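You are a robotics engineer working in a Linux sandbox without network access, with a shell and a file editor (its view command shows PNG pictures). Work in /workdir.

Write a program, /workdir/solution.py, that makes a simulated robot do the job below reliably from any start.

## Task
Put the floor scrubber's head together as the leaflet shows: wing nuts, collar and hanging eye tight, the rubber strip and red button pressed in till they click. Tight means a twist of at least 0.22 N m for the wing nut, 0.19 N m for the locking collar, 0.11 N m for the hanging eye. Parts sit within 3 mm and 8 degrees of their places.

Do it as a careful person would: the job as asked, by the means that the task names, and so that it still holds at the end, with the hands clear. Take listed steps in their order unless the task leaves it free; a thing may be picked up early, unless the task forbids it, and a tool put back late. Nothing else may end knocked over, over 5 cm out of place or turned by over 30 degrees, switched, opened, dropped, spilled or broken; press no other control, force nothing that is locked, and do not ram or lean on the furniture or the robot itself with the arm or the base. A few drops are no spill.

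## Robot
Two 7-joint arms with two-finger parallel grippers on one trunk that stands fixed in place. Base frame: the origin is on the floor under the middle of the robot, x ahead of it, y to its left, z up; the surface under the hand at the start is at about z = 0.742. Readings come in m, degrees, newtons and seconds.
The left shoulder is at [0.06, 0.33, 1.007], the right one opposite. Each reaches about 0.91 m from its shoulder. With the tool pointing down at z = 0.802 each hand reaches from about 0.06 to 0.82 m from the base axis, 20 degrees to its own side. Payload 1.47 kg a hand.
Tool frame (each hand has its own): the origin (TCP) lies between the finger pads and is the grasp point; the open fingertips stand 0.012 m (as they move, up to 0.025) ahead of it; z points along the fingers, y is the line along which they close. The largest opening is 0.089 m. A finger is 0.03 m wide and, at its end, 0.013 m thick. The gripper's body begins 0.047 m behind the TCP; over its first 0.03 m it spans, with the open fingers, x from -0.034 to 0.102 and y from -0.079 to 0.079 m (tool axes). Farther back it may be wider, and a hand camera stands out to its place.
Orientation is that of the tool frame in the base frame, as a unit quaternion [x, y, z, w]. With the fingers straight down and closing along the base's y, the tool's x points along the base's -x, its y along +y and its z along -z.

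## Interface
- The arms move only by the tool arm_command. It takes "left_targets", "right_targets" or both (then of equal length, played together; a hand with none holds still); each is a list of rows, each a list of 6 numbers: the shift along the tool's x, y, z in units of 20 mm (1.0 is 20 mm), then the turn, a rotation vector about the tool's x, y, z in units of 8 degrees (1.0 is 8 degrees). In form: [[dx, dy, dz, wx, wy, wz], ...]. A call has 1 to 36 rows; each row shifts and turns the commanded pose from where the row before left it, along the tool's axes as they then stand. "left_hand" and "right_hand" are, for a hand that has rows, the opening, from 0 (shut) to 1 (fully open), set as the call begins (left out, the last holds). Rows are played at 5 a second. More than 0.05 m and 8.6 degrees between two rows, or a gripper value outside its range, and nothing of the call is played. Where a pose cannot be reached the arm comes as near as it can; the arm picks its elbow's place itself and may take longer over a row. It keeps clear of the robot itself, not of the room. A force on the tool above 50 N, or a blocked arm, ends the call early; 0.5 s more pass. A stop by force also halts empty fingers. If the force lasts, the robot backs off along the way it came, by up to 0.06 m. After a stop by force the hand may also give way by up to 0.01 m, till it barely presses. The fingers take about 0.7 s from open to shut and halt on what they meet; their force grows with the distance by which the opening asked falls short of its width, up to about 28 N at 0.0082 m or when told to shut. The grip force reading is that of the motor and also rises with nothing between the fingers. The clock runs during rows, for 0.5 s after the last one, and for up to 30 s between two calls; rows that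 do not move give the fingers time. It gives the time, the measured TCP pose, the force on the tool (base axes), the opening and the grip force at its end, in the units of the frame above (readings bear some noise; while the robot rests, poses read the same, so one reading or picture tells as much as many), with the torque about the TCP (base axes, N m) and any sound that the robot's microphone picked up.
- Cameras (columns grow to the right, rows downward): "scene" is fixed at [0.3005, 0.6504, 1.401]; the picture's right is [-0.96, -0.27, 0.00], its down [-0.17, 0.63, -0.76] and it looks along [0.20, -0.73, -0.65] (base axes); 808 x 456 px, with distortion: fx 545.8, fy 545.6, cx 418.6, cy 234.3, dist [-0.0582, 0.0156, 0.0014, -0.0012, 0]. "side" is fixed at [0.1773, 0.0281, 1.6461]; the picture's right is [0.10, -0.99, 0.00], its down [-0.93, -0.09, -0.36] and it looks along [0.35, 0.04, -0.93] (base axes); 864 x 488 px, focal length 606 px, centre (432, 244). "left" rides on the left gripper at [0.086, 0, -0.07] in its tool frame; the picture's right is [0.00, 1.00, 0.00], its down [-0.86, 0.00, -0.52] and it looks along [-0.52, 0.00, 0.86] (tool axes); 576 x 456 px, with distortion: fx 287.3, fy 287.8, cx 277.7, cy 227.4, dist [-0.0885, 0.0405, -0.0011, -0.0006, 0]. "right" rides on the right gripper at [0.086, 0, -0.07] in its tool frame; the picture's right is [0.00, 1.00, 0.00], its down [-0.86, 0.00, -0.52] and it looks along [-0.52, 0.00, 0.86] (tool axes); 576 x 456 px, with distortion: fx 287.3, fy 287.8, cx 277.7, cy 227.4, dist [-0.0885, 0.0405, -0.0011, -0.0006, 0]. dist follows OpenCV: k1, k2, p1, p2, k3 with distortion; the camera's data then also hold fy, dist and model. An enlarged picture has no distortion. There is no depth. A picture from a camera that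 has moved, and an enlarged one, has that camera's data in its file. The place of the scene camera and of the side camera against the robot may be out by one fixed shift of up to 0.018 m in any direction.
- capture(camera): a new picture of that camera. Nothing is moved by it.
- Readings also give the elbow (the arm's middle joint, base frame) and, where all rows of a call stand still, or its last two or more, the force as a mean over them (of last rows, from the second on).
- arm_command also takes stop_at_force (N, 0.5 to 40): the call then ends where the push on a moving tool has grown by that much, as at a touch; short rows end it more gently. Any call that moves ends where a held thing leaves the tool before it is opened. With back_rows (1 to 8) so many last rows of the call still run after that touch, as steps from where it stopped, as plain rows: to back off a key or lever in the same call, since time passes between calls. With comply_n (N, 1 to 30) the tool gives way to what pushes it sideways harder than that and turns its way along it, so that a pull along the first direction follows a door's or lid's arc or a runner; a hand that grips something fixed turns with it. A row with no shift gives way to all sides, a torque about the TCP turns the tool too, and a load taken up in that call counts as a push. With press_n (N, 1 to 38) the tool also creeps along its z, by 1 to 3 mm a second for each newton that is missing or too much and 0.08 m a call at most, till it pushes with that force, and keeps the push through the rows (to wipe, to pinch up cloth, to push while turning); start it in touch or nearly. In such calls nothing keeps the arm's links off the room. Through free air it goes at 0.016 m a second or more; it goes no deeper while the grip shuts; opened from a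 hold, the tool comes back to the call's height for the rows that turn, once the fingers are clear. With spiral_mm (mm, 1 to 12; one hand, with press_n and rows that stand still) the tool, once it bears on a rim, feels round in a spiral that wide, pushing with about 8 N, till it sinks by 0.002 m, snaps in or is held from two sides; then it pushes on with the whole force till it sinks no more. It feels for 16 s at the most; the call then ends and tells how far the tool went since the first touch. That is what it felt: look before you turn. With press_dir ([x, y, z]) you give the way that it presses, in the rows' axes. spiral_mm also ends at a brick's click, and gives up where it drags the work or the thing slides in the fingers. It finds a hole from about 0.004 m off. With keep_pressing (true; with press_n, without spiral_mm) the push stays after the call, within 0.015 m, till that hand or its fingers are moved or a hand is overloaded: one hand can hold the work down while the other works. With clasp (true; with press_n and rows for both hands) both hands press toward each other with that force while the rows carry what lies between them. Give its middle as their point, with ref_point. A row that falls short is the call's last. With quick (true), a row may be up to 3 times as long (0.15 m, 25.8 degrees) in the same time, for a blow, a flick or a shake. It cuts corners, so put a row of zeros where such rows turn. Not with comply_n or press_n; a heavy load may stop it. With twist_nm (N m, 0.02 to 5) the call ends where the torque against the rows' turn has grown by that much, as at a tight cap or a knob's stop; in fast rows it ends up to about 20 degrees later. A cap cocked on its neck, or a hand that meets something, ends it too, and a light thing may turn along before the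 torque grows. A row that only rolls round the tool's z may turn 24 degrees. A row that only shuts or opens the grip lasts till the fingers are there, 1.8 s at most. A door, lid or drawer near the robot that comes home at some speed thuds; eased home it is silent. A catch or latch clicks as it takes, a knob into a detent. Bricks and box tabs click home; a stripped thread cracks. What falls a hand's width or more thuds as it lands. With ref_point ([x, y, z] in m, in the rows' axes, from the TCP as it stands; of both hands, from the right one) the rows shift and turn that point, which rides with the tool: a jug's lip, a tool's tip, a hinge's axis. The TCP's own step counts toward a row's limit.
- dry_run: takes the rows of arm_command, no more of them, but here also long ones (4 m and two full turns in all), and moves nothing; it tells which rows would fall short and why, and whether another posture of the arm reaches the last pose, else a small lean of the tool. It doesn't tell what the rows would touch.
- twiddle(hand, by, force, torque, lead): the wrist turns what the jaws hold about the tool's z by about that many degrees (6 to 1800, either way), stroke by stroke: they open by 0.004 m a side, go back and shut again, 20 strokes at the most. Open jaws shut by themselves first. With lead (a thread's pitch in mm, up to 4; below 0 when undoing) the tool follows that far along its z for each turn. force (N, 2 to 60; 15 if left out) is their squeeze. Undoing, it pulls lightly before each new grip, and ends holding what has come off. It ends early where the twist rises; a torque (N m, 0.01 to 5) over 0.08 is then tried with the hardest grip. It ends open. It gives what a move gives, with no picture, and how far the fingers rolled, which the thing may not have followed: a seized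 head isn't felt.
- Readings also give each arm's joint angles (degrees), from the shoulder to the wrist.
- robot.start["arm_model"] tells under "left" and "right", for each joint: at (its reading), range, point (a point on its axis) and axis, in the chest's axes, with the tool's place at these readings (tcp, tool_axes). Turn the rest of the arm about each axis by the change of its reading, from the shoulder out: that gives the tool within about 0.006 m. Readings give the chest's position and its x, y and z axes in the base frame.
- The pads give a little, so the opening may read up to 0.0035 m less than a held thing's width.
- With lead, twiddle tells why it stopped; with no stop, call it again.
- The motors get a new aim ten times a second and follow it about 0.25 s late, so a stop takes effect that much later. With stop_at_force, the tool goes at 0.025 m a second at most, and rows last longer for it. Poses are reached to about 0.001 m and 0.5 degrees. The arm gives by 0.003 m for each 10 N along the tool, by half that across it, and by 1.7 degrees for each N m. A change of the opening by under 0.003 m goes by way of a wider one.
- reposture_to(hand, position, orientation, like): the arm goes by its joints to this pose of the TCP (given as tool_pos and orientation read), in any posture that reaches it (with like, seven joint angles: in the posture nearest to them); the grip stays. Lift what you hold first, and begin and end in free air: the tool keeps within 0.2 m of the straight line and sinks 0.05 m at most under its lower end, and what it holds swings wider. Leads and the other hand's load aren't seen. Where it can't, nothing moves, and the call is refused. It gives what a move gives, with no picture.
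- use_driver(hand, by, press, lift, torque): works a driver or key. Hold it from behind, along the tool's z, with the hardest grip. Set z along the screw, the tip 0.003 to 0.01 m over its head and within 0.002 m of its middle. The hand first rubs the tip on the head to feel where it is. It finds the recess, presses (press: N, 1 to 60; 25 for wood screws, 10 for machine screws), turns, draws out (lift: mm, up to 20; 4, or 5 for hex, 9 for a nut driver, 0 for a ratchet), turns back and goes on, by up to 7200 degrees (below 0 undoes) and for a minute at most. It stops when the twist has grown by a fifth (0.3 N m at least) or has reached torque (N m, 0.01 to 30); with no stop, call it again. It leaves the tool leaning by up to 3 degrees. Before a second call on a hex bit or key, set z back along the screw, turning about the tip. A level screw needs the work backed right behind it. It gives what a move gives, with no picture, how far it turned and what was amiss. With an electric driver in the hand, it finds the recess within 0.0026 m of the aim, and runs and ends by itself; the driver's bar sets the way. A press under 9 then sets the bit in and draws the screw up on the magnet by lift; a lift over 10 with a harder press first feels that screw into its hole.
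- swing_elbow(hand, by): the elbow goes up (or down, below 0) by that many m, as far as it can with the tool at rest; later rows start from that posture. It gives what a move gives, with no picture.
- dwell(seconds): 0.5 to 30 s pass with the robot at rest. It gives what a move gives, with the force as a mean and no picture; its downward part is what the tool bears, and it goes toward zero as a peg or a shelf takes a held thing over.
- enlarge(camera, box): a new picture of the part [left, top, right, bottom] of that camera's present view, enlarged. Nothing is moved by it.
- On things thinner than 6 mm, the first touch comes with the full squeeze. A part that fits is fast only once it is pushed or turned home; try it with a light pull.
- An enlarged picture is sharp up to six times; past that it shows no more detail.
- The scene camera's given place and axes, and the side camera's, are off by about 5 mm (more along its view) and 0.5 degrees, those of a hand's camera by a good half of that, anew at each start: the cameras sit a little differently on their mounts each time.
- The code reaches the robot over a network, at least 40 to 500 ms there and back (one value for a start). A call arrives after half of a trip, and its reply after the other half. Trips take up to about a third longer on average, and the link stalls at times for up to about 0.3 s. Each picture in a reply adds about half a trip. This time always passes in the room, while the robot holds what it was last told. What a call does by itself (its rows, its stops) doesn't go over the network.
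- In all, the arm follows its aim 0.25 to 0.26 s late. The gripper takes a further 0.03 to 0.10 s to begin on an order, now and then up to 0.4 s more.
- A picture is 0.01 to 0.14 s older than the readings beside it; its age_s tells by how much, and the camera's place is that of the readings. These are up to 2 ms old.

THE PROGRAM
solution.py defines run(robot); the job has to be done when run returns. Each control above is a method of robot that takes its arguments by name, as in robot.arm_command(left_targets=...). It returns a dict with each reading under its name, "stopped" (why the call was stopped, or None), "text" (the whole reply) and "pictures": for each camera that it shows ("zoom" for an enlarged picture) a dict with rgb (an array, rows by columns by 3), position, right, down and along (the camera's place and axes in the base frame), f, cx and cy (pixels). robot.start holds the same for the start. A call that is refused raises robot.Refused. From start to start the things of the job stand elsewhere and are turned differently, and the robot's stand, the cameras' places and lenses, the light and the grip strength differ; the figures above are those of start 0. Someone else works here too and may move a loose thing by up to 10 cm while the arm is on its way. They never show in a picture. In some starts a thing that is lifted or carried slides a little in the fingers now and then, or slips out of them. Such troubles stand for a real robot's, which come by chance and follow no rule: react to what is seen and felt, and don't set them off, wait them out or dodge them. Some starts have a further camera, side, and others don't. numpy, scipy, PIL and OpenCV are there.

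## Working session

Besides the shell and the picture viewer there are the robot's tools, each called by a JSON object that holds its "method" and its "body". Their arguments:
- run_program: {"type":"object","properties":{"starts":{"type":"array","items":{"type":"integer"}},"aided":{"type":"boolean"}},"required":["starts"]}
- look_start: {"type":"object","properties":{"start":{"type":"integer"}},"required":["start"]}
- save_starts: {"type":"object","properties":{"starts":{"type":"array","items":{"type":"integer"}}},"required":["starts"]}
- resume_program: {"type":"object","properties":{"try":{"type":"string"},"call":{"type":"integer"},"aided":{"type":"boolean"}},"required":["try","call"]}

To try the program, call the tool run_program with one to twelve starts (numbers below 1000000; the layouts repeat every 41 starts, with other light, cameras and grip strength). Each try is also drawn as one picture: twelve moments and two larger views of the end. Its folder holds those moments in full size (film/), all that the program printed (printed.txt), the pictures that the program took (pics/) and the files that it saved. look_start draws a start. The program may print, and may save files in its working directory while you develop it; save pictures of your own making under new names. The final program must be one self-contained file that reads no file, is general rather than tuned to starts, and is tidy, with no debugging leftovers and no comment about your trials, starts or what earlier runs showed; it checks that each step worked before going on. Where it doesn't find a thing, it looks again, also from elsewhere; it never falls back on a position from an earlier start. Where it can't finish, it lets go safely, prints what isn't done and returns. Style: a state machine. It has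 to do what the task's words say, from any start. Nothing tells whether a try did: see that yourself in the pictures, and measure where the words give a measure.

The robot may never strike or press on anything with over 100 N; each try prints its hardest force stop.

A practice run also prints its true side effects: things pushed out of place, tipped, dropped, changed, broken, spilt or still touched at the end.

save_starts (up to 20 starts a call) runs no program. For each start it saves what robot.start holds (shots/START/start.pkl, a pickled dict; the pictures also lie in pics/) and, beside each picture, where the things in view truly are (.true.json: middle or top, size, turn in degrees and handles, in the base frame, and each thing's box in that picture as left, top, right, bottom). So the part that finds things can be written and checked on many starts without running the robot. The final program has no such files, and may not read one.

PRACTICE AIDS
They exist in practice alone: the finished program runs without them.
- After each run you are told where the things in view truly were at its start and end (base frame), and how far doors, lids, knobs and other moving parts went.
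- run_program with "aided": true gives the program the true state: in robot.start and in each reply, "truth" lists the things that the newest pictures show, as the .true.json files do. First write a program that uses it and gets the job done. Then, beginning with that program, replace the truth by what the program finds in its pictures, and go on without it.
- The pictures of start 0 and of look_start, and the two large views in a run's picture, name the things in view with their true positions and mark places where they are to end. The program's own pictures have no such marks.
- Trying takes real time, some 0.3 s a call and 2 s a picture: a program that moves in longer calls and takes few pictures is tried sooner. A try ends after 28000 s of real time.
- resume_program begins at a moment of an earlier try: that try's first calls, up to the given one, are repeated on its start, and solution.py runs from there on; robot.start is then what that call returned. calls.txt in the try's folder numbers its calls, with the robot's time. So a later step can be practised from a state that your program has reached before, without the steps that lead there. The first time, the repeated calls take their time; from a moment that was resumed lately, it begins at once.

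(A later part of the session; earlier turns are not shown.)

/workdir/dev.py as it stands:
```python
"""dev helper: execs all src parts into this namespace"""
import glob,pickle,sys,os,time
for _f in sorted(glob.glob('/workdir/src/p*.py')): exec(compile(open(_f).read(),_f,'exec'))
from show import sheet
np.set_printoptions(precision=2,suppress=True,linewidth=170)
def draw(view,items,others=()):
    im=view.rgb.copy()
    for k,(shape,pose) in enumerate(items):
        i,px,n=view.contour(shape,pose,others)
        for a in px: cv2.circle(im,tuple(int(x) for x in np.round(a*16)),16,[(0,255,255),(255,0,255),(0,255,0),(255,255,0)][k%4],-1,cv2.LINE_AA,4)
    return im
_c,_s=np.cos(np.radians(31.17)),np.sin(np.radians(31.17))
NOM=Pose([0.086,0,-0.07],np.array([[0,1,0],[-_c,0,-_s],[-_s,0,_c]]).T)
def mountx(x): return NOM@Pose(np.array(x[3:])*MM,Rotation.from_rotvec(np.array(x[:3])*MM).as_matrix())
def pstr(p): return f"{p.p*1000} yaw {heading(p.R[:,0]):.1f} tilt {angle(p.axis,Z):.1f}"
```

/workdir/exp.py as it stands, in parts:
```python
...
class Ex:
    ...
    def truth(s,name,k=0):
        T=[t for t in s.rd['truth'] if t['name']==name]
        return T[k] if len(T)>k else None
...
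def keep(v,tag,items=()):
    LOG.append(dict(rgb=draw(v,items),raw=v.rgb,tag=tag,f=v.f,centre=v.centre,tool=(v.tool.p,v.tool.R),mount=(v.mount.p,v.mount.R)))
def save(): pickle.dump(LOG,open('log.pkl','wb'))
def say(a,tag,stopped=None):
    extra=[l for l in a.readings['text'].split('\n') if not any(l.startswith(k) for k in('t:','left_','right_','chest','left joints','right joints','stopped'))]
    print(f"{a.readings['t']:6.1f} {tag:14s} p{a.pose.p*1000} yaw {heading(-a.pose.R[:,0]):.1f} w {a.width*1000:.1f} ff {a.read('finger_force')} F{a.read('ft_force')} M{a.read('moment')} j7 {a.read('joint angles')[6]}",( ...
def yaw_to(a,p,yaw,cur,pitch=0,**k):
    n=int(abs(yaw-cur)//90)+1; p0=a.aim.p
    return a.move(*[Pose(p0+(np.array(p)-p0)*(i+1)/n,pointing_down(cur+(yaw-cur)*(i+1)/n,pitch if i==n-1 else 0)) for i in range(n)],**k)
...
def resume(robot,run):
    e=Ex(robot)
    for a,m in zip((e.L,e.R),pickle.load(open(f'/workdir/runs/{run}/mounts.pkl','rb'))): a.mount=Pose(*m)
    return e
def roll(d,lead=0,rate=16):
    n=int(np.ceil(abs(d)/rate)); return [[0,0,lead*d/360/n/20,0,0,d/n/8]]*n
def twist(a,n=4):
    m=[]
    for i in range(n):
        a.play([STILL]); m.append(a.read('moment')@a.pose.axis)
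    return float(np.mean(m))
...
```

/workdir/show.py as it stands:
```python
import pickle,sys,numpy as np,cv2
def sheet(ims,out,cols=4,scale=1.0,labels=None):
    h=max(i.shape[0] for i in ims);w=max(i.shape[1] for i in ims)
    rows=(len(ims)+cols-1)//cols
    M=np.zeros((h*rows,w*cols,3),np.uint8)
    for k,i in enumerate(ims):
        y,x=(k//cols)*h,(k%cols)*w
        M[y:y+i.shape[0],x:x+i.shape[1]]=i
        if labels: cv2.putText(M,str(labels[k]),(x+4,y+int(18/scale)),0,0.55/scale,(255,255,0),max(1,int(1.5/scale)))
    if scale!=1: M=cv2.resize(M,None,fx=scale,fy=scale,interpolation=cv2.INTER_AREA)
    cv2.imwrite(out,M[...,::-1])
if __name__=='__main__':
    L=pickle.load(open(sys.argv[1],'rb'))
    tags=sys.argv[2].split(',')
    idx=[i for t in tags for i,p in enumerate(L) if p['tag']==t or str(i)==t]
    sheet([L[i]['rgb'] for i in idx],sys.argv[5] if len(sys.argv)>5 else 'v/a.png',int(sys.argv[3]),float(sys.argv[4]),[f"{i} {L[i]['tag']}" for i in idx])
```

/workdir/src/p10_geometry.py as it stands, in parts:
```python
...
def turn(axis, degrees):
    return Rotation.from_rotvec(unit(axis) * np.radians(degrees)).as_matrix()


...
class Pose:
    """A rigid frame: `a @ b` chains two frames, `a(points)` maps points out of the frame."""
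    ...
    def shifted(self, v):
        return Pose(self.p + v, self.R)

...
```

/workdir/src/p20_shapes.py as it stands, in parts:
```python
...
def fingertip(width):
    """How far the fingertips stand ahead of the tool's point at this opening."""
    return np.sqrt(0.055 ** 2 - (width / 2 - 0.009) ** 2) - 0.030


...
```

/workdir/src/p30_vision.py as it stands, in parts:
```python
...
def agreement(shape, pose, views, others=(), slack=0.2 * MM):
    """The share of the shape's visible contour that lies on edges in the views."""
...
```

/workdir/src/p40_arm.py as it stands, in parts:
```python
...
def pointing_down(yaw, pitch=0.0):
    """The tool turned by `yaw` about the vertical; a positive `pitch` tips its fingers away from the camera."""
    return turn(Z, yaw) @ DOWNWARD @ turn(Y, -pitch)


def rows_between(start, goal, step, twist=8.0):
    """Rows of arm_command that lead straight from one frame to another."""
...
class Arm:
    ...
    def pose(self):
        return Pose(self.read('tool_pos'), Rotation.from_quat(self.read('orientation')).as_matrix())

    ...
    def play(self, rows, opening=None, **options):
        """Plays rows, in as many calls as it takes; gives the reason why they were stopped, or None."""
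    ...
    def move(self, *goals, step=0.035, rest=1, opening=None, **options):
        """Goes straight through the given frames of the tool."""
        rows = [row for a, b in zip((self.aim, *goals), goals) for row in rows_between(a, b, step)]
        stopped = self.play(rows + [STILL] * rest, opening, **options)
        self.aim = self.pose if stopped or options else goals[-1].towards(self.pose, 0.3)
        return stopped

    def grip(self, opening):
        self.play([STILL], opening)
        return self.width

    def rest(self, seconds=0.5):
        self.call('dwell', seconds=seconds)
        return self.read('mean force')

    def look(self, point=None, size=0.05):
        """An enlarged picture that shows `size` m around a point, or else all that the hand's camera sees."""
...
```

View /workdir/v/a.png

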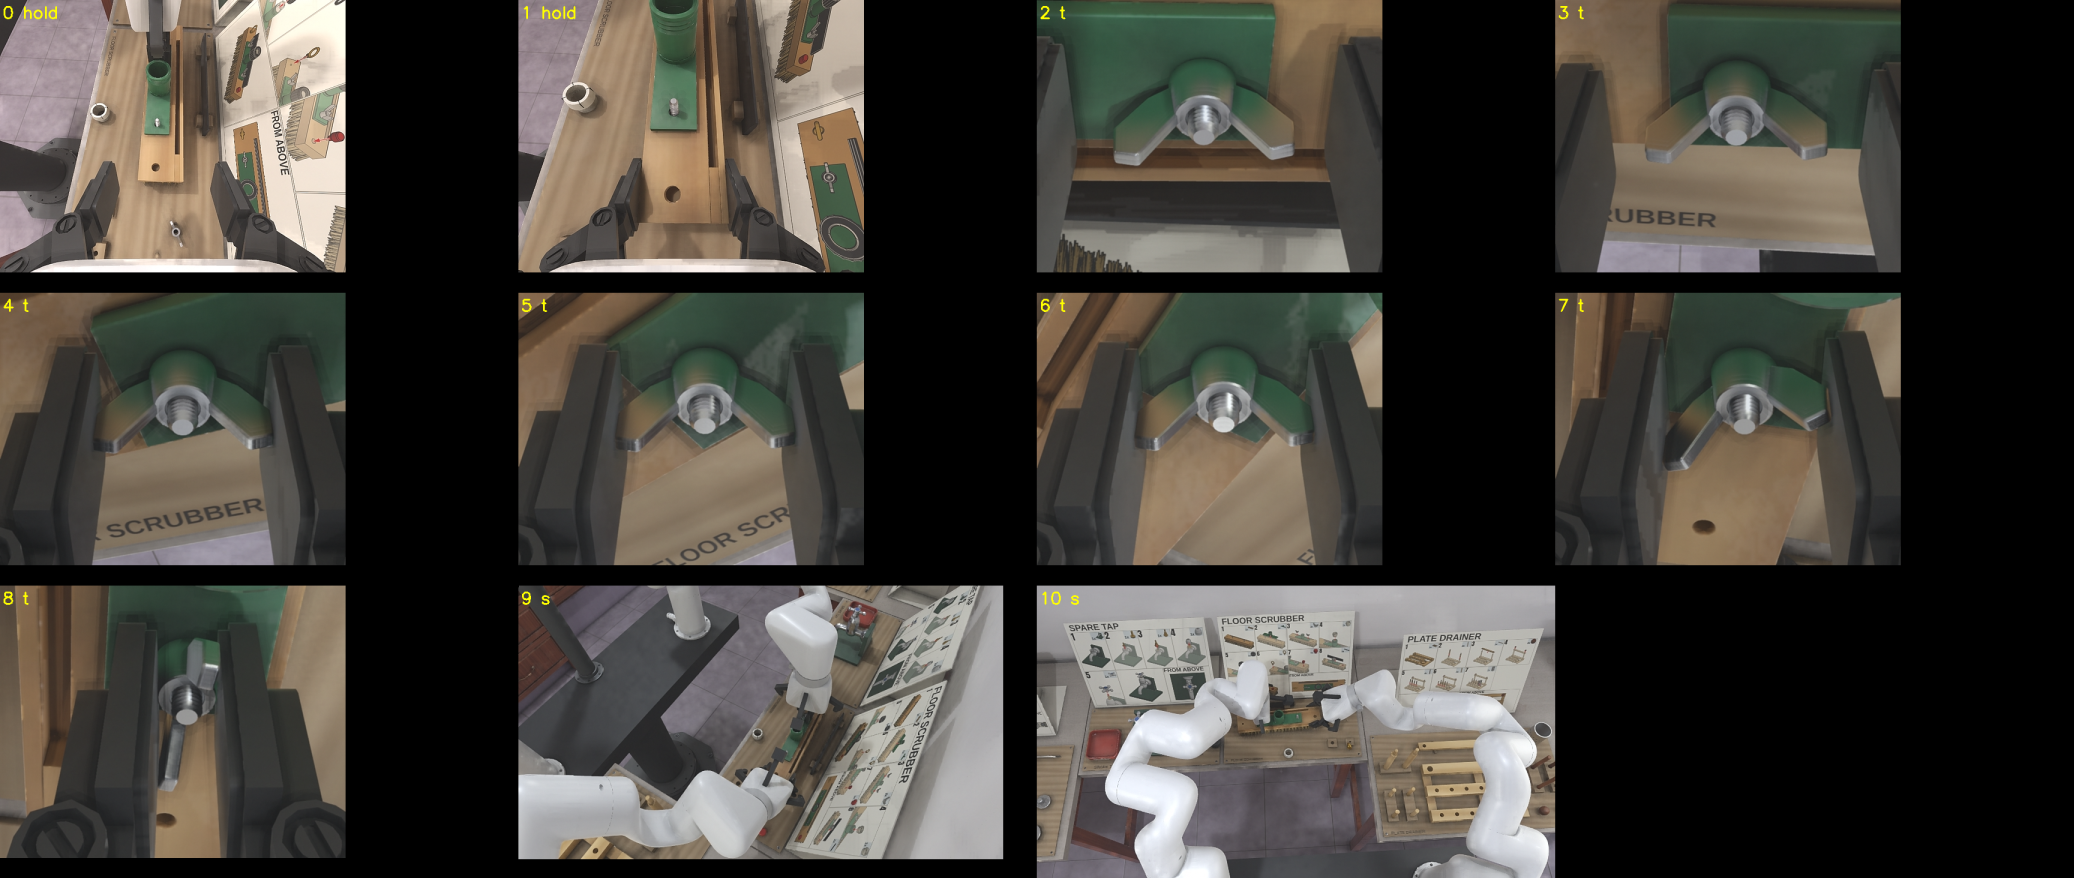

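```bash
cd /workdir; tail -5 runs/013_start26/calls.txt | cut -c1-200
cat > solution.py <<'E'
import sys; sys.path.insert(0,'/workdir')
from exp import *
def run(robot):
    e=resume(robot,'008_start26'); L,R=e.L,e.R
    top=np.array([0.582,0.156,0.816])
    def shot(t):
        v=L.look(top,0.05); keep(v,t); print('     ',[(t['centre'],t['yaw']) for t in (e.truth('wing nut'),e.truth('scrubber block'))])
    L.play([STILL]); say(L,'start')
    def stroke():
        s=L.play([STILL]*3+roll(-180,rate=22.5)+[STILL],0.044); say(L,'back',s)
        L.grip(0); say(L,'grip')
    stroke(); tot=0
    for k in range(40):
        if tot>=180: stroke(); tot=0
        s=L.play(roll(15,1)+[STILL]); tot+=15; say(L,'roll',s); crack='crack' in L.readings['text']
        m=twist(L,3); print('        twist %.3f'%m)
        if k%3==2: shot('t')
        if s or crack or L.width>0.03: break
    shot('t')
    save()
E
```

```text
170 321.8 s arm_command
171 322.6 s arm_command
172 322.7 s enlarge
173 322.9 s capture
174 323.1 s capture
```

{"method": "resume_program", "body": {"try": "013_start26", "call": 171, "aided": true}}

```text
start 26: the program ran to its end; ended at 379 s after 62 calls; force stops 0; side effects: scrub block is still touched; scrub nut0 is still touched; picture: runs/014_start26/film.png
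truly, at the start (base frame, m): scrubber block middle [0.599, 0.09, 0.78], turned -85.0 degrees; socket plate middle [0.512, 0.186, 0.766], turned -86.0 degrees; collet middle [0.482, 0.069, 0.755], turned 120.0 degrees; wing nut middle [0.601, 0.258, 0.754], turned -29.0 degrees; wing nut middle [0.617, -0.105, 0.754], turned 119.0 degrees; locking collar middle [0.537, 0.309, 0.755], turned -179.0 degrees; rubber strip middle [0.66, 0.14, 0.76], turned -90.0 degrees; colour button middle [0.627, -0.151, 0.753], turned -52.0 degrees; hanging eye middle [0.491, -0.129, 0.763], turned 24.0 degrees; rail post middle [0.415, -0.238, 0.827], turned -90.0 degrees; rail post middle [0.415, -0.298, 0.827], turned -90.0 degrees; short peg middle [0.325, -0.238, 0.782], turned -90.0 degrees; short peg middle [0.325, -0.295, 0.782], turned -90.0 degrees; short peg middle [0.26, -0.238, 0.782], turned -90.0 degrees; new washer middle [0.525, 0.38, 0.757], turned -90.0 degrees; short peg middle [0.26, -0.295, 0.782], turned -90.0 degrees
truly, at the end (base frame, m): scrubber block middle [0.591, 0.094, 0.78], turned -87.0 degrees; socket plate middle [0.583, 0.094, 0.818], turned -87.0 degrees; collet middle [0.482, 0.069, 0.755], turned 120.0 degrees; wing nut middle [0.58, 0.154, 0.811], turned 162.0 degrees; wing nut middle [0.617, -0.105, 0.754], turned 119.0 degrees; locking collar middle [0.537, 0.309, 0.755], turned -179.0 degrees; rubber strip middle [0.66, 0.14, 0.76], turned -90.0 degrees; colour button middle [0.627, -0.151, 0.753], turned -52.0 degrees; hanging eye middle [0.491, -0.129, 0.763], turned 24.0 degrees; floor scrubber leaflet middle [0.786, 0.055, 0.873], turned -90.0 degrees; new washer middle [0.525, 0.38, 0.757], turned -90.0 degrees; rail post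 middle [0.415, -0.238, 0.827], turned -90.0 degrees; rail post middle [0.415, -0.298, 0.827], turned -90.0 degrees; short peg middle [0.325, -0.238, 0.782], turned -90.0 degrees; chrome shroud middle [0.562, 0.515, 0.855], turned -90.0 degrees; tap stand middle [0.56, 0.515, 0.793], turned -90.0 degrees
02  0.01] j7 113.9  
 327.6 grip           p[579.5 154.  830.6] yaw -80.8 w 11.8 ff 23.1 F[ 1.2  1.1 -0.3] M[-0.03 -0.02  0.04] j7 113.8  
 328.6 roll           p[579.4 153.9 830.5] yaw -96.0 w 11.8 ff 22.6 F[-0.5  0.4 -0.3] M[ 0.03  0.   -0.01] j7 99.7  
        twist 0.033
 332.1 roll           p[579.4 154.3 830.6] yaw -110.6 w 11.8 ff 22.4 F[ 0.4 -0.8  0.4] M[0.01 0.02 0.01] j7 85.7  
        twist -0.020
 335.6 roll           p[579.4 154.2 830.9] yaw -125.9 w 11.8 ff 22.7 F[ 1.  -1.9  1.7] M[-0.03 -0.03  0.04] j7 71.7  
        twist -0.027
      [([0.58, 0.155, 0.811], -131.0), ([0.59, 0.095, 0.78], -86.0)]
 339.3 roll           p[579.6 154.8 831.3] yaw -140.7 w 11.8 ff 22.8 F[ 2.5 -1.3  2.2] M[-0.01 -0.07  0.  ] j7 57.6  
        twist -0.018
 342.8 roll           p[579.1 154.1 831.3] yaw -155.5 w 11.5 ff 22.7 F[ 1.7 -1.   2.7] M[ 0.04 -0.02  0.13] j7 43.8  
        twist -0.067
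 346.3 roll           p[579.  154.2 831.3] yaw -170.2 w 11.9 ff 22.9 F[ 0.8 -0.3  3.8] M[0.02 0.06 0.17] j7 29.9  
        twist -0.147
      [([0.579, 0.155, 0.811], -154.0), ([0.59, 0.095, 0.78], -86.0)]
 350.0 roll           p[579.4 154.3 831.3] yaw 175.0 w 12.3 ff 23.0 F[ 3.4 -0.7  2.9] M[-0.05  0.14  0.4 ] j7 16.3  
        twist -0.281
 353.5 roll           p[579.5 154.3 831.3] yaw 160.3 w 13.0 ff 23.0 F[2.1 0.6 3.5] M[-0.03  0.14  0.62] j7 2.3  
        twist -0.452
 357.1 roll           p[580.3 154.8 831.4] yaw 145.8 w 13.6 ff 22.3 F[ 2.  -1.3  2.5] M[-0.01  0.07  0.73] j7 -11.5  
        twist -0.637
      [([0.581, 0.155, 0.811], 164.0), ([0.591, 0.095, 0.78], -87.0)]
 360.7 roll           p[579.7 156.3 830.4] yaw 130.5 w 18.4 ff 22.5 F[1.3 2.3 3. ] M[ 0.06 -0.01  0.64] j7 -25.8  
        twist -0.603
 364.2 roll           p[578.4 159.4 829.3] yaw 115.3 w 18.9 ff 22.7 F[-1.1  5.7  2.3] M[ 0.23 -0.08  0.4 ] j7 -39.5  
        twist -0.360
 367.7 roll           p[579.8 161.2 829.3] yaw 100.4 w 21.4 ff 23.0 F[0.8 9.7 1.1] M[ 0.18 -0.2   0.35] j7 -53.7  
        twist -0.369
      [([0.586, 0.149, 0.811], 161.0), ([0.596, 0.089, 0.78], -88.0)]
 373.6 back           p[578.8 154.  830.1] yaw -80.7 w 43.6 ff 0.2 F[-0.5 -0.3  0.3] M[-0.05 -0.01  0.  ] j7 113.7  
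 374.8 grip           p[580.  154.7 830.9] yaw -80.5 w 31.0 ff 23.2 F[ 2.  -0.5  0.3] M[0.   0.01 0.22] j7 113.9  
 375.9 roll           p[580.1 154.7 830.7] yaw -95.3 w 33.6 ff 23.0 F[2.7 0.8 0.1] M[0.03 0.05 0.24] j7 100.2  
        twist -0.206
      [([0.58, 0.154, 0.811], 162.0), ([0.591, 0.094, 0.78], -87.0)]
```

```bash
cd /workdir
tail -3 runs/014_start26/calls.txt
cat >> exp.py <<'E'
INHAND=lambda T: np.array([np.r_[T.R[:,0],0,0,0],np.r_[T.R[:,2],0,0,0],np.r_[0,0,0,T.R[:,1]],np.r_[T.R[:,1],0,0,0]])
def xpick(e,a,shape,P,yaw,cur,w,tip,name='p'):
    """P upright prior; tips `tip` above the part's bottom"""
    def at(P): return Pose(P.p+[0,0,tip+fingertip(w)],pointing_down(yaw))
    yaw_to(a,at(P).p+[0,0,0.045],yaw,cur,opening=w+0.014); a.rest()
    v=a.look(P(shape.centre),max(0.05,2.4*shape.radius)); P=fit(shape,P,[v],LEVEL); keep(v,name,[(shape,P)]); print(name,pstr(P),agreement(shape,P,[v]))
    s=a.move(at(P),step=0.015); say(a,'down',s)
    a.grip(0); say(a,'grip')
    H=a.pose.inv@P; H.p[1]=0
    a.move(a.aim.shifted([0,0,0.09])); a.rest()
    v=a.look((a.pose@H)(shape.centre),max(0.05,2.4*shape.radius)); Q=fit(shape,a.pose@H,[v],INHAND(a.pose)); keep(v,name,[(shape,Q)]); H2=a.pose.inv@Q
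    print('in hand',H.p*1000,H2.p*1000,H2.axis,agreement(shape,Q,[v]))
    return H,H2
def creep_to(a,T,tol=0.35e-3,n=4):
    for i in range(n):
        err=T.p-a.pose.p
        if np.linalg.norm(err[:2])<tol: break
        a.play(rows_between(a.aim,a.aim.shifted(err),0.02)+[STILL]); a.aim=a.aim.shifted(err)
    print('creep',i,(T.p-a.pose.p)*1000)
E
cat > solution.py <<'E'
import sys; sys.path.insert(0,'/workdir')
from exp import *
def run(robot):
    e=resume(robot,'008_start26'); L,R=e.L,e.R
    def tr(*names): print('     ',[(n,t['centre'],t['yaw'],t['tilt'],t['foot_top_z']) for n in names for t in [e.truth(n)] if t])
    L.play([STILL]*4,0.046); L.aim=L.pose
    L.move(L.aim.shifted([0,0,0.08])); cur=265
    PL=Pose([.583,.094,.796],turn(Z,-87))
    for name,shape,P,w,tip in(('collet',COLLET,Pose([.482,.069,.744]),0.030,0.009),('locking collar',COLLAR,Pose([.537,.309,.744]),0.040,0.004)):
        H,H2=xpick(e,L,shape,P,180,cur,w,tip,name); cur=180
        T=Pose(PL.p+[0,0,0.062 if name=='collet' else 0.07],np.eye(3))
        Tt=Pose(T.p-pointing_down(180)@H.p,pointing_down(180))
        L.move(L.aim.shifted([0,0,Tt.p[2]-L.aim.p[2]+0.005]),Tt); L.rest()
        v=L.look(PL([0,0,0.035]),0.12); PL=fit(PLATE,PL,[v],LEVEL,others=[(shape,L.pose@H)]); keep(v,'plate',[(PLATE,PL)]); print('plate',pstr(PL))
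        v=R.look(PL([0,0,0.045]),0.08); keep(v,'side',[(PLATE,PL),(shape,L.pose@H)])
        Tt=Pose(PL.p+[0,0,0.047 if name=='collet' else 0.056]-pointing_down(180)@H.p,pointing_down(180))
        L.move(Tt); creep_to(L,Tt)
        s=L.move(L.aim.shifted([0,0,-0.035]),step=0.002,stop_at_force=3); say(L,'lower',s); print('bottom',((L.pose@H).p-PL.p)*1000)
        v=L.look(PL([0,0,0.045]),0.08); keep(v,'in',[(PLATE,PL),(shape,L.pose@H)]); tr(name,'socket plate')
        if name=='collet':
            L.grip(0.045); L.move(L.aim.shifted([0,0,0.04])); L.rest()
            v=L.look(PL([0,0,0.045]),0.08); keep(v,'in'); tr(name,'socket plate')
    for k in range(14):
        s=L.play(roll(-90 if k==0 else -180,rate=22.5)+[STILL]) if k==0 else L.play([STILL]*2+roll(-180,rate=22.5)+[STILL],0.05)
        if k: L.grip(0)
        s=L.play(roll(180,rate=15)+[STILL],press_n=3,twist_nm=0.12); say(L,'turn',s)
        v=L.look(PL([0,0,0.045]),0.08); tr('locking collar')
        if s: break
    keep(v,'in'); print(twist(L))
    save()
E
```

```text
231 377.5 s arm_command
232 378.3 s arm_command
233 378.4 s enlarge
```

{"method": "resume_program", "body": {"try": "014_start26", "call": 234, "aided": true}}

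```text
refused: call: 1 to 233 in that try
```

{"method": "resume_program", "body": {"try": "014_start26", "call": 233, "aided": true}}

```text
start 26: the program ran to its end; ended at 469 s after 63 calls; force stops 0; side effects: scrub block is still touched; scrub collar is still touched; picture: runs/015_start26/film.png
truly, at the start (base frame, m): scrubber block middle [0.599, 0.09, 0.78], turned -85.0 degrees; socket plate middle [0.512, 0.186, 0.766], turned -86.0 degrees; collet middle [0.482, 0.069, 0.755], turned 120.0 degrees; wing nut middle [0.601, 0.258, 0.754], turned -29.0 degrees; wing nut middle [0.617, -0.105, 0.754], turned 119.0 degrees; locking collar middle [0.537, 0.309, 0.755], turned -179.0 degrees; rubber strip middle [0.66, 0.14, 0.76], turned -90.0 degrees; colour button middle [0.627, -0.151, 0.753], turned -52.0 degrees; hanging eye middle [0.491, -0.129, 0.763], turned 24.0 degrees; rail post middle [0.415, -0.238, 0.827], turned -90.0 degrees; rail post middle [0.415, -0.298, 0.827], turned -90.0 degrees; short peg middle [0.325, -0.238, 0.782], turned -90.0 degrees; short peg middle [0.325, -0.295, 0.782], turned -90.0 degrees; short peg middle [0.26, -0.238, 0.782], turned -90.0 degrees; new washer middle [0.525, 0.38, 0.757], turned -90.0 degrees; short peg middle [0.26, -0.295, 0.782], turned -90.0 degrees
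truly, at the end (base frame, m): scrubber block middle [0.591, 0.094, 0.78], turned -87.0 degrees; socket plate middle [0.584, 0.094, 0.818], turned -87.0 degrees; collet middle [0.583, 0.094, 0.838], turned 123.0 degrees; wing nut middle [0.581, 0.154, 0.811], turned 161.0 degrees; locking collar middle [0.584, 0.094, 0.842], turned -156.0 degrees; rubber strip middle [0.66, 0.14, 0.76], turned -90.0 degrees; colour button middle [0.627, -0.151, 0.753], turned -52.0 degrees; hanging eye middle [0.491, -0.129, 0.763], turned 24.0 degrees; floor scrubber leaflet middle [0.786, 0.055, 0.873], turned -90.0 degrees; rail post middle [0.415, -0.238, 0.827], turned -90.0 degrees; new washer middle [0.525, 0.38, 0.757], turned -90.0 degrees; rail post middle [0.415, -0.298, 0.827], turned -90.0 degrees; short peg middle [0.325, -0.238, 0.782], turned -90.0 degrees; short peg middle [0.325, -0.295, 0.782], turned -90.0 degrees; short peg middle [0.26, -0.238, 0.782], turned -90.0 degrees; chrome shroud middle [0.562, 0.515, 0.855], turned -90.0 degrees
rce on the tool changed by as much as was asked; the commanded pose now l 
bottom [ 0.07  0.35 33.  ]
      [('collet', [0.584, 0.094, 0.841], 121.0, 0, [0.83, 0.851]), ('socket plate', [0.584, 0.094, 0.818], -87.0, 0, [0.796, 0.84])]
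      [('collet', [0.584, 0.094, 0.838], 123.0, 0, [0.828, 0.849]), ('socket plate', [0.584, 0.094, 0.818], -87.0, 0, [0.796, 0.84])]
locking collar [535.88 308.7  744.  ] yaw -0.5 tilt 0.0 0.5976687734619647
 407.1 down           p[535.9 308.5 772. ] yaw -180.0 w 54.0 ff 0.0 F[-0.3 -0.3  0.2] M[-0.01  0.02  0.01] j7 1.1  
 408.8 grip           p[535.8 308.6 772.2] yaw -180.0 w 40.1 ff 22.8 F[-0.5  0.  -0.2] M[ 0.01 -0.01 -0.02] j7 1.1  
in hand [ 0.19  0.   28.2 ] [ 0.18  0.21 27.88] [ 0. -0. -1.] 0.6633212572421348
plate [583.21  94.24 796.  ] yaw -86.4 tilt 0.0
creep 0 [-0.08 -0.26 -0.5 ]
 419.2 lower          p[582.5  94.5 868.3] yaw 180.0 w 40.1 ff 22.7 F[ 0.7  0.4 -0.2] M[ 0.05  0.07 -0.02] j7 25.4 stopped in row 9 (left hand): the force on the tool changed by as much as was asked; the commanded pose now li 
bottom [-0.57  0.21 44.1 ]
      [('locking collar', [0.583, 0.094, 0.851], -178.0, 0, [0.84, 0.862]), ('socket plate', [0.583, 0.094, 0.818], -87.0, 0, [0.796, 0.84])]
 424.7 turn           p[583.1  94.5 866.7] yaw 90.2 w 39.8 ff 22.0 F[1.9 1.8 2.3] M[-0.01  0.02  0.04] j7 -58.9  
      [('locking collar', [0.583, 0.094, 0.849], 6.0, 0, [0.838, 0.861])]
 432.9 turn           p[583.   94.6 864.5] yaw 89.7 w 39.7 ff 22.7 F[0.  2.3 3.1] M[-0.03  0.01  0.01] j7 -59.1  
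      [('locking collar', [0.583, 0.094, 0.848], -174.0, 0, [0.837, 0.859])]
 441.2 turn           p[583.2  94.5 862.5] yaw 89.7 w 39.3 ff 22.3 F[-0.4  3.3  2.7] M[0.06 0.01 0.02] j7 -58.7  
      [('locking collar', [0.583, 0.094, 0.846], 6.0, 0, [0.835, 0.858])]
 449.2 turn           p[583.3  94.5 860.3] yaw 89.9 w 39.8 ff 22.7 F[1.5 1.4 2.9] M[ 0.07 -0.05 -0.01] j7 -58.4  
      [('locking collar', [0.583, 0.094, 0.845], -174.0, 0, [0.834, 0.856])]
 457.1 turn           p[583.5  94.6 858.3] yaw 89.9 w 39.3 ff 22.2 F[1.3 2.1 2. ] M[ 0.06 -0.04  0.05] j7 -58.3  
      [('locking collar', [0.584, 0.094, 0.844], 6.0, 0, [0.832, 0.855])]
 465.1 turn           p[583.3  93.5 855.7] yaw 101.1 w 38.8 ff 23.0 F[-0.7  0.  -0.1] M[ 0.05 -0.03 -0.13] j7 -47.5 stopped in row 13 (left hand): the torque grew by the amount asked; the commanded pose is now the measured one 
      [('locking collar', [0.584, 0.094, 0.842], -156.0, 0, [0.831, 0.853])]
0.1476072648123191
```

```bash
cd /workdir; cut -c1-250 runs/015_start26/printed.txt | head -12; tail -2 runs/015_start26/calls.txt; python show.py runs/015_start26/log.pkl 0,1,2,3,4,5,6,7,8,9,10,11 4 0.75
```

```text
collet [481.3   69.11 744.  ] yaw 2.5 tilt 0.0 0.43526954774474674
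 387.5 down           p[481.   69.2 777.7] yaw 179.8 w 44.9 ff 0.1 F[0.2 0.1 0.3] M[0.   0.02 0.  ] j7 32.9  
 388.5 grip           p[480.6  69.3 778.8] yaw 179.7 w 30.4 ff 23.2 F[ 0.9  0.2 -0.2] M[ 0.02  0.02 -0.01] j7 33.4  
in hand [ 0.64  0.   34.8 ] [ 1.43  0.2  32.45] [ 0. -0. -1.] 0.6264131806986928
plate [582.94  94.11 796.  ] yaw -86.4 tilt 0.0
creep 0 [0.3  0.01 0.  ]
 398.1 lower          p[582.3  94.6 863.8] yaw -179.9 w 30.4 ff 22.7 F[-0.5 -0.5  0.4] M[0.03 0.01 0.01] j7 25.0 stopped in row 10 (left hand): the force on the tool changed by as much as was asked; the commanded pose now l 
bottom [ 0.07  0.35 33.  ]
      [('collet', [0.584, 0.094, 0.841], 121.0, 0, [0.83, 0.851]), ('socket plate', [0.584, 0.094, 0.818], -87.0, 0, [0.796, 0.84])]
      [('collet', [0.584, 0.094, 0.838], 123.0, 0, [0.828, 0.849]), ('socket plate', [0.584, 0.094, 0.818], -87.0, 0, [0.796, 0.84])]
locking collar [535.88 308.7  744.  ] yaw -0.5 tilt 0.0 0.5976687734619647
 407.1 down           p[535.9 308.5 772. ] yaw -180.0 w 54.0 ff 0.0 F[-0.3 -0.3  0.2] M[-0.01  0.02  0.01] j7 1.1  
295 467.8 s arm_command
296 468.6 s arm_command
```

View /workdir/v/a.png

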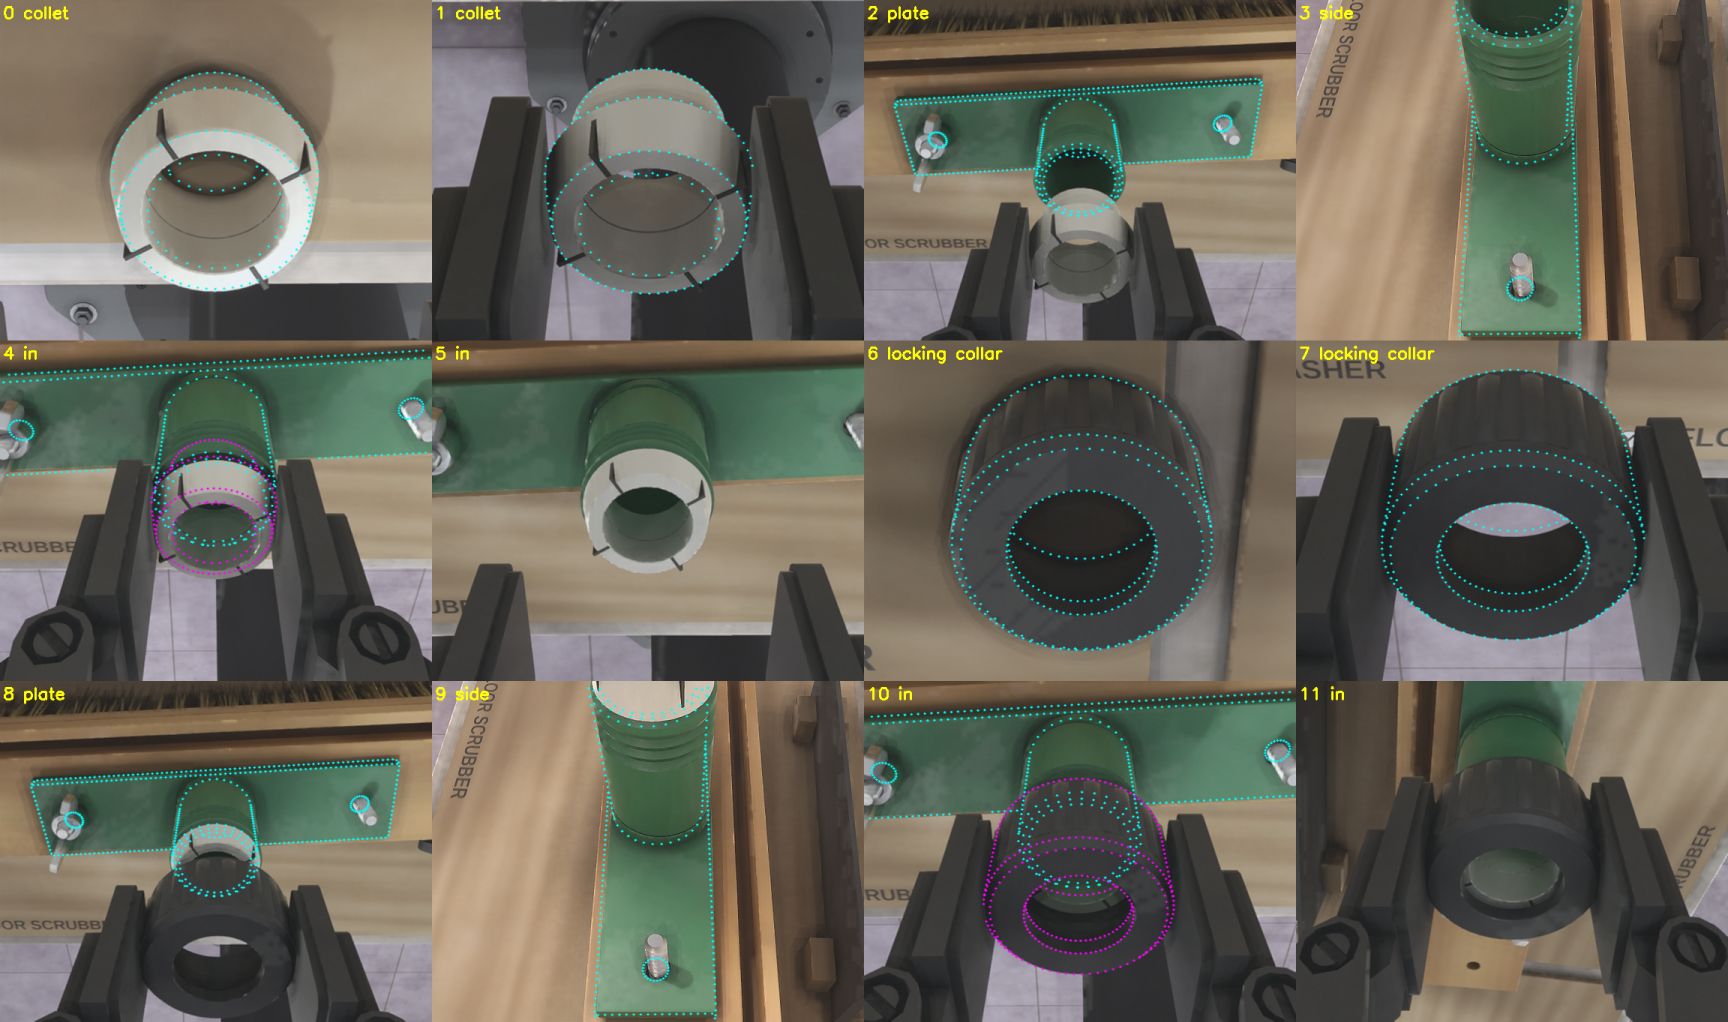

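```bash
cd /workdir
cat > solution.py <<'E'
import sys; sys.path.insert(0,'/workdir')
from exp import *
def run(robot):
    e=resume(robot,'008_start26'); L,R=e.L,e.R
    def tr(*names): print('     ',[(n,t['centre'],t['yaw'],t['tilt'],t['foot_top_z']) for n in names for t in [e.truth(n)] if t])
    PL=Pose([.583,.094,.796],turn(Z,-87))
    for k in range(16):
        s=L.play(roll(6,3)+[STILL]); say(L,'turn',s); c='crack' in L.readings['text']
        print('     twist %.3f'%twist(L,3))
        if k%2: v=L.look(PL([0,0,0.045]),0.08); tr('locking collar')
        if s or c: break
    keep(v,'in')
    save()
E
```

```text
(no output)
```

{"method": "resume_program", "body": {"try": "015_start26", "call": 296, "aided": true}}

```text
start 26: the program ran to its end; ended at 523 s after 72 calls; force stops 0; side effects: scrub block is still touched; scrub collar is still touched; picture: runs/016_start26/film.png
truly, at the start (base frame, m): scrubber block middle [0.599, 0.09, 0.78], turned -85.0 degrees; socket plate middle [0.512, 0.186, 0.766], turned -86.0 degrees; collet middle [0.482, 0.069, 0.755], turned 120.0 degrees; wing nut middle [0.601, 0.258, 0.754], turned -29.0 degrees; wing nut middle [0.617, -0.105, 0.754], turned 119.0 degrees; locking collar middle [0.537, 0.309, 0.755], turned -179.0 degrees; rubber strip middle [0.66, 0.14, 0.76], turned -90.0 degrees; colour button middle [0.627, -0.151, 0.753], turned -52.0 degrees; hanging eye middle [0.491, -0.129, 0.763], turned 24.0 degrees; rail post middle [0.415, -0.238, 0.827], turned -90.0 degrees; rail post middle [0.415, -0.298, 0.827], turned -90.0 degrees; short peg middle [0.325, -0.238, 0.782], turned -90.0 degrees; short peg middle [0.325, -0.295, 0.782], turned -90.0 degrees;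 short peg middle [0.26, -0.238, 0.782], turned -90.0 degrees; new washer middle [0.525, 0.38, 0.757], turned -90.0 degrees; short peg middle [0.26, -0.295, 0.782], turned -90.0 degrees
truly, at the end (base frame, m): scrubber block middle [0.591, 0.094, 0.78], turned -87.0 degrees; socket plate middle [0.584, 0.094, 0.818], turned -87.0 degrees; collet middle [0.584, 0.094, 0.838], turned 126.0 degrees; wing nut middle [0.582, 0.154, 0.811], turned 161.0 degrees; locking collar middle [0.584, 0.094, 0.842], turned -179.0 degrees; rubber strip middle [0.66, 0.14, 0.76], turned -90.0 degrees; colour button middle [0.627, -0.151, 0.753], turned -52.0 degrees; hanging eye middle [0.491, -0.129, 0.763], turned 24.0 degrees; floor scrubber leaflet middle [0.786, 0.055, 0.873], turned -90.0 degrees; rail post middle [0.415, -0.238, 0.827], turned -90.0 degrees; rail post middle [0.415, -0.298, 0.827], turned -90.0 degrees; short peg middle [0.325, -0.238, 0.782], turned -90.0 degrees; short peg middle [0.325, -0.295, 0.782], turned -90.0 degrees; short peg middle [0.26, -0.238, 0.782], turned -90.0 degrees; chrome shroud middle [0.562, 0.515, 0.855], turned -90.0 degrees; cross handle middle [0.562, 0.515, 0.888], turned -90.0 degrees
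20
      [('locking collar', [0.583, 0.094, 0.842], -165.0, 0, [0.831, 0.853])]
 473.7 turn           p[583.3  93.7 860.2] yaw 85.7 w 39.0 ff 22.6 F[ 0.5  0.1 -0.7] M[-0.02 -0.01  0.27] j7 -62.2  
     twist -0.230
 477.2 turn           p[583.5  93.8 860.2] yaw 79.6 w 39.0 ff 22.9 F[ 0.4 -0.4 -0.1] M[ 0.05 -0.03  0.31] j7 -67.9  
     twist -0.317
      [('locking collar', [0.584, 0.094, 0.842], -176.0, 0, [0.831, 0.853])]
 480.9 turn           p[584.3  94.6 860.1] yaw 74.1 w 39.0 ff 22.7 F[1.1 1.6 2.3] M[0.05 0.07 0.53] j7 -73.2  
     twist -0.483
 484.4 turn           p[583.4  92.8 860. ] yaw 67.6 w 39.6 ff 22.4 F[ 3.3 -0.9  1.2] M[ 0.01 -0.06  0.4 ] j7 -79.1  
     twist -0.377
      [('locking collar', [0.584, 0.094, 0.842], -178.0, 0, [0.831, 0.853])]
 488.1 turn           p[584.1  93.7 860. ] yaw 61.3 w 40.1 ff 23.2 F[ 2.5 -0.3  0.2] M[ 0.01 -0.03  0.3 ] j7 -85.0  
     twist -0.250
 491.6 turn           p[584.1  94.8 860.2] yaw 55.3 w 39.7 ff 22.8 F[ 2.3 -0.7  0.7] M[0.05 0.01 0.18] j7 -90.7  
     twist -0.193
      [('locking collar', [0.583, 0.094, 0.842], -178.0, 0, [0.831, 0.853])]
 495.2 turn           p[582.9  93.2 860.3] yaw 49.3 w 38.8 ff 22.1 F[ 1.2 -1.6  3.1] M[-0.03 -0.11  0.04] j7 -96.0  
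     twist -0.044
 498.7 turn           p[583.9  94.1 860.2] yaw 43.9 w 39.3 ff 23.0 F[ 1.9 -0.7  3.1] M[-0.03 -0.03  0.49] j7 -101.0  
     twist -0.480
      [('locking collar', [0.584, 0.094, 0.842], -178.0, 0, [0.831, 0.853])]
 502.4 turn           p[583.4  93.5 860.1] yaw 37.6 w 39.9 ff 23.3 F[ 1.4 -1.9  2.4] M[-0.05 -0.07  0.39] j7 -107.1  
     twist -0.377
 505.9 turn           p[583.8  93.8 860. ] yaw 31.4 w 39.7 ff 23.3 F[ 1.  -0.1  2.9] M[-0.01  0.02  0.32] j7 -112.7  
     twist -0.273
      [('locking collar', [0.584, 0.094, 0.842], -178.0, 0, [0.831, 0.853])]
 509.6 turn           p[583.9  93.8 859.8] yaw 25.4 w 39.6 ff 23.1 F[-0.1  0.1  2. ] M[-0.02 -0.02  0.19] j7 -118.3  
     twist -0.203
 513.1 turn           p[583.3  93.6 859.7] yaw 18.9 w 38.7 ff 22.7 F[-0.6 -0.1  1.2] M[-0.01 -0.04  0.07] j7 -124.2  
     twist -0.053
      [('locking collar', [0.584, 0.094, 0.842], -178.0, 0, [0.831, 0.853])]
 516.8 turn           p[584.8  94.  859.6] yaw 13.9 w 38.7 ff 22.9 F[1.4 0.6 2.1] M[ 0.05 -0.03  0.49] j7 -128.9  
     twist -0.483
 520.2 turn           p[582.9  93.5 859.4] yaw 7.5 w 39.8 ff 23.0 F[0.3 0.  2.7] M[-0.01 -0.03  0.37] j7 -135.0  
     twist -0.393
      [('locking collar', [0.584, 0.094, 0.842], -179.0, 0, [0.831, 0.853])]
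```

```bash
cd /workdir; cut -c1-200 runs/016_start26/printed.txt; tail -1 runs/016_start26/calls.txt
```

```text
 466.5 turn           p[583.2  94.  860.3] yaw 97.2 w 39.0 ff 22.6 F[-0.4 -1.1 -0.8] M[-0.03  0.03  0.11] j7 -51.5  
     twist -0.103
 470.0 turn           p[583.2  93.7 860.2] yaw 91.5 w 39.0 ff 22.1 F[-0.3 -0.2  0.5] M[0.02 0.   0.22] j7 -56.8  
     twist -0.220
      [('locking collar', [0.583, 0.094, 0.842], -165.0, 0, [0.831, 0.853])]
 473.7 turn           p[583.3  93.7 860.2] yaw 85.7 w 39.0 ff 22.6 F[ 0.5  0.1 -0.7] M[-0.02 -0.01  0.27] j7 -62.2  
     twist -0.230
 477.2 turn           p[583.5  93.8 860.2] yaw 79.6 w 39.0 ff 22.9 F[ 0.4 -0.4 -0.1] M[ 0.05 -0.03  0.31] j7 -67.9  
     twist -0.317
      [('locking collar', [0.584, 0.094, 0.842], -176.0, 0, [0.831, 0.853])]
 480.9 turn           p[584.3  94.6 860.1] yaw 74.1 w 39.0 ff 22.7 F[1.1 1.6 2.3] M[0.05 0.07 0.53] j7 -73.2  
     twist -0.483
 484.4 turn           p[583.4  92.8 860. ] yaw 67.6 w 39.6 ff 22.4 F[ 3.3 -0.9  1.2] M[ 0.01 -0.06  0.4 ] j7 -79.1  
     twist -0.377
      [('locking collar', [0.584, 0.094, 0.842], -178.0, 0, [0.831, 0.853])]
 488.1 turn           p[584.1  93.7 860. ] yaw 61.3 w 40.1 ff 23.2 F[ 2.5 -0.3  0.2] M[ 0.01 -0.03  0.3 ] j7 -85.0  
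     twist -0.250
 491.6 turn           p[584.1  94.8 860.2] yaw 55.3 w 39.7 ff 22.8 F[ 2.3 -0.7  0.7] M[0.05 0.01 0.18] j7 -90.7  
     twist -0.193
      [('locking collar', [0.583, 0.094, 0.842], -178.0, 0, [0.831, 0.853])]
 495.2 turn           p[582.9  93.2 860.3] yaw 49.3 w 38.8 ff 22.1 F[ 1.2 -1.6  3.1] M[-0.03 -0.11  0.04] j7 -96.0  
     twist -0.044
 498.7 turn           p[583.9  94.1 860.2] yaw 43.9 w 39.3 ff 23.0 F[ 1.9 -0.7  3.1] M[-0.03 -0.03  0.49] j7 -101.0  
     twist -0.480
      [('locking collar', [0.584, 0.094, 0.842], -178.0, 0, [0.831, 0.853])]
 502.4 turn           p[583.4  93.5 860.1] yaw 37.6 w 39.9 ff 23.3 F[ 1.4 -1.9  2.4] M[-0.05 -0.07  0.39] j7 -107.1  
     twist -0.377
 505.9 turn           p[583.8  93.8 860. ] yaw 31.4 w 39.7 ff 23.3 F[ 1.  -0.1  2.9] M[-0.01  0.02  0.32] j7 -112.7  
     twist -0.273
      [('locking collar', [0.584, 0.094, 0.842], -178.0, 0, [0.831, 0.853])]
 509.6 turn           p[583.9  93.8 859.8] yaw 25.4 w 39.6 ff 23.1 F[-0.1  0.1  2. ] M[-0.02 -0.02  0.19] j7 -118.3  
     twist -0.203
 513.1 turn           p[583.3  93.6 859.7] yaw 18.9 w 38.7 ff 22.7 F[-0.6 -0.1  1.2] M[-0.01 -0.04  0.07] j7 -124.2  
     twist -0.053
      [('locking collar', [0.584, 0.094, 0.842], -178.0, 0, [0.831, 0.853])]
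 516.8 turn           p[584.8  94.  859.6] yaw 13.9 w 38.7 ff 22.9 F[1.4 0.6 2.1] M[ 0.05 -0.03  0.49] j7 -128.9  
     twist -0.483
 520.2 turn           p[582.9  93.5 859.4] yaw 7.5 w 39.8 ff 23.0 F[0.3 0.  2.7] M[-0.01 -0.03  0.37] j7 -135.0  
     twist -0.393
      [('locking collar', [0.584, 0.094, 0.842], -179.0, 0, [0.831, 0.853])]
368 522.8 s enlarge
```

```bash
cd /workdir
cat > solution.py <<'E'
import sys; sys.path.insert(0,'/workdir')
from exp import *
def run(robot):
    e=resume(robot,'008_start26'); L,R=e.L,e.R
    def tr(*names): print('     ',[(n,t['centre'],t['yaw'],t['tilt'],t['foot_top_z']) for n in names for t in [e.truth(n)] if t])
    L.play([STILL]*4,0.055); L.aim=L.pose
    L.move(L.aim.shifted([0,0,0.08])); cur=7
    R.play([STILL]*3,0.072); R.aim=R.pose; HP=R.pose
    R.move(HP.shifted([0,-0.03,0.1]),HP.shifted([0,-0.3,0.2]))
    # ring plane along local x; yaw 24 -> closing axis along it: tool yaw 24+90
    P=Pose([.491,-.129,.744],turn(Z,24))
    yaw_to(L,[.5,-.05,.92],114,cur)
    H,H2=xpick(e,L,EYE,P,114,114,0.0256,0.017,'eye')
    B=Pose([.591,.094,.796],turn(Z,-87)); hole=B([-.118,-.007,0])
    R2=pointing_down(183)
    yaw_to(L,[.5,.2,.9],183,114)
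    L.move(Pose(hole+[0,0,0.02]-R2@H.p,R2))
    R.move(HP.shifted([0,-0.03,0.1]),HP); R.grip(0)
    L.rest()
    v=L.look(hole,0.09); Q=fit(EYE,L.pose@H,[v]); B=fit(BLOCK,B,[v],LEVEL,others=[(EYE,Q)]); keep(v,'hole',[(BLOCK,B),(EYE,Q)]); print(pstr(B),pstr(Q),(L.pose.inv@Q).p*1000)
    hole=B([-.118,-.007,0])
    Tt=Pose(hole+[0,0,0.003]-R2@H.p,R2)
    L.move(Tt); creep_to(L,Tt)
    s=L.move(L.aim.shifted([0,0,-0.015]),step=0.002,stop_at_force=2); say(L,'lower',s); print('bottom',((L.pose@H).p-hole)*1000)
    v=L.look(hole+[0,0,.015],0.06); keep(v,'in',[(BLOCK,B),(EYE,L.pose@H)]); tr('hanging eye')
    L.grip(0.04); L.rest()
    v=L.look(hole+[0,0,.015],0.06); keep(v,'in'); tr('hanging eye')
    save()
    L.play(roll(-90,rate=22.5)+[STILL]); 
    for k in range(24):
        if k: s=L.play([STILL]*2+roll(-180,rate=22.5)+[STILL],0.038)
        L.grip(0)
        s=L.play(roll(180,2 if k==0 else 0.8,rate=20)+[STILL],twist_nm=0.06); say(L,'turn',s)
        v=L.look(hole+[0,0,.015],0.06); tr('hanging eye')
        if k<2: keep(v,'in')
        if s: break
    keep(v,'in'); print(twist(L))
    save()
    for k in range(16):
        s=L.play(roll(5,.8)+[STILL]); say(L,'turn',s); c='crack' in L.readings['text']
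        print('     twist %.3f'%twist(L,3))
        if k%2: v=L.look(hole,0.08); tr('hanging eye')
        if s or c: break
E
```

```text
(no output)
```

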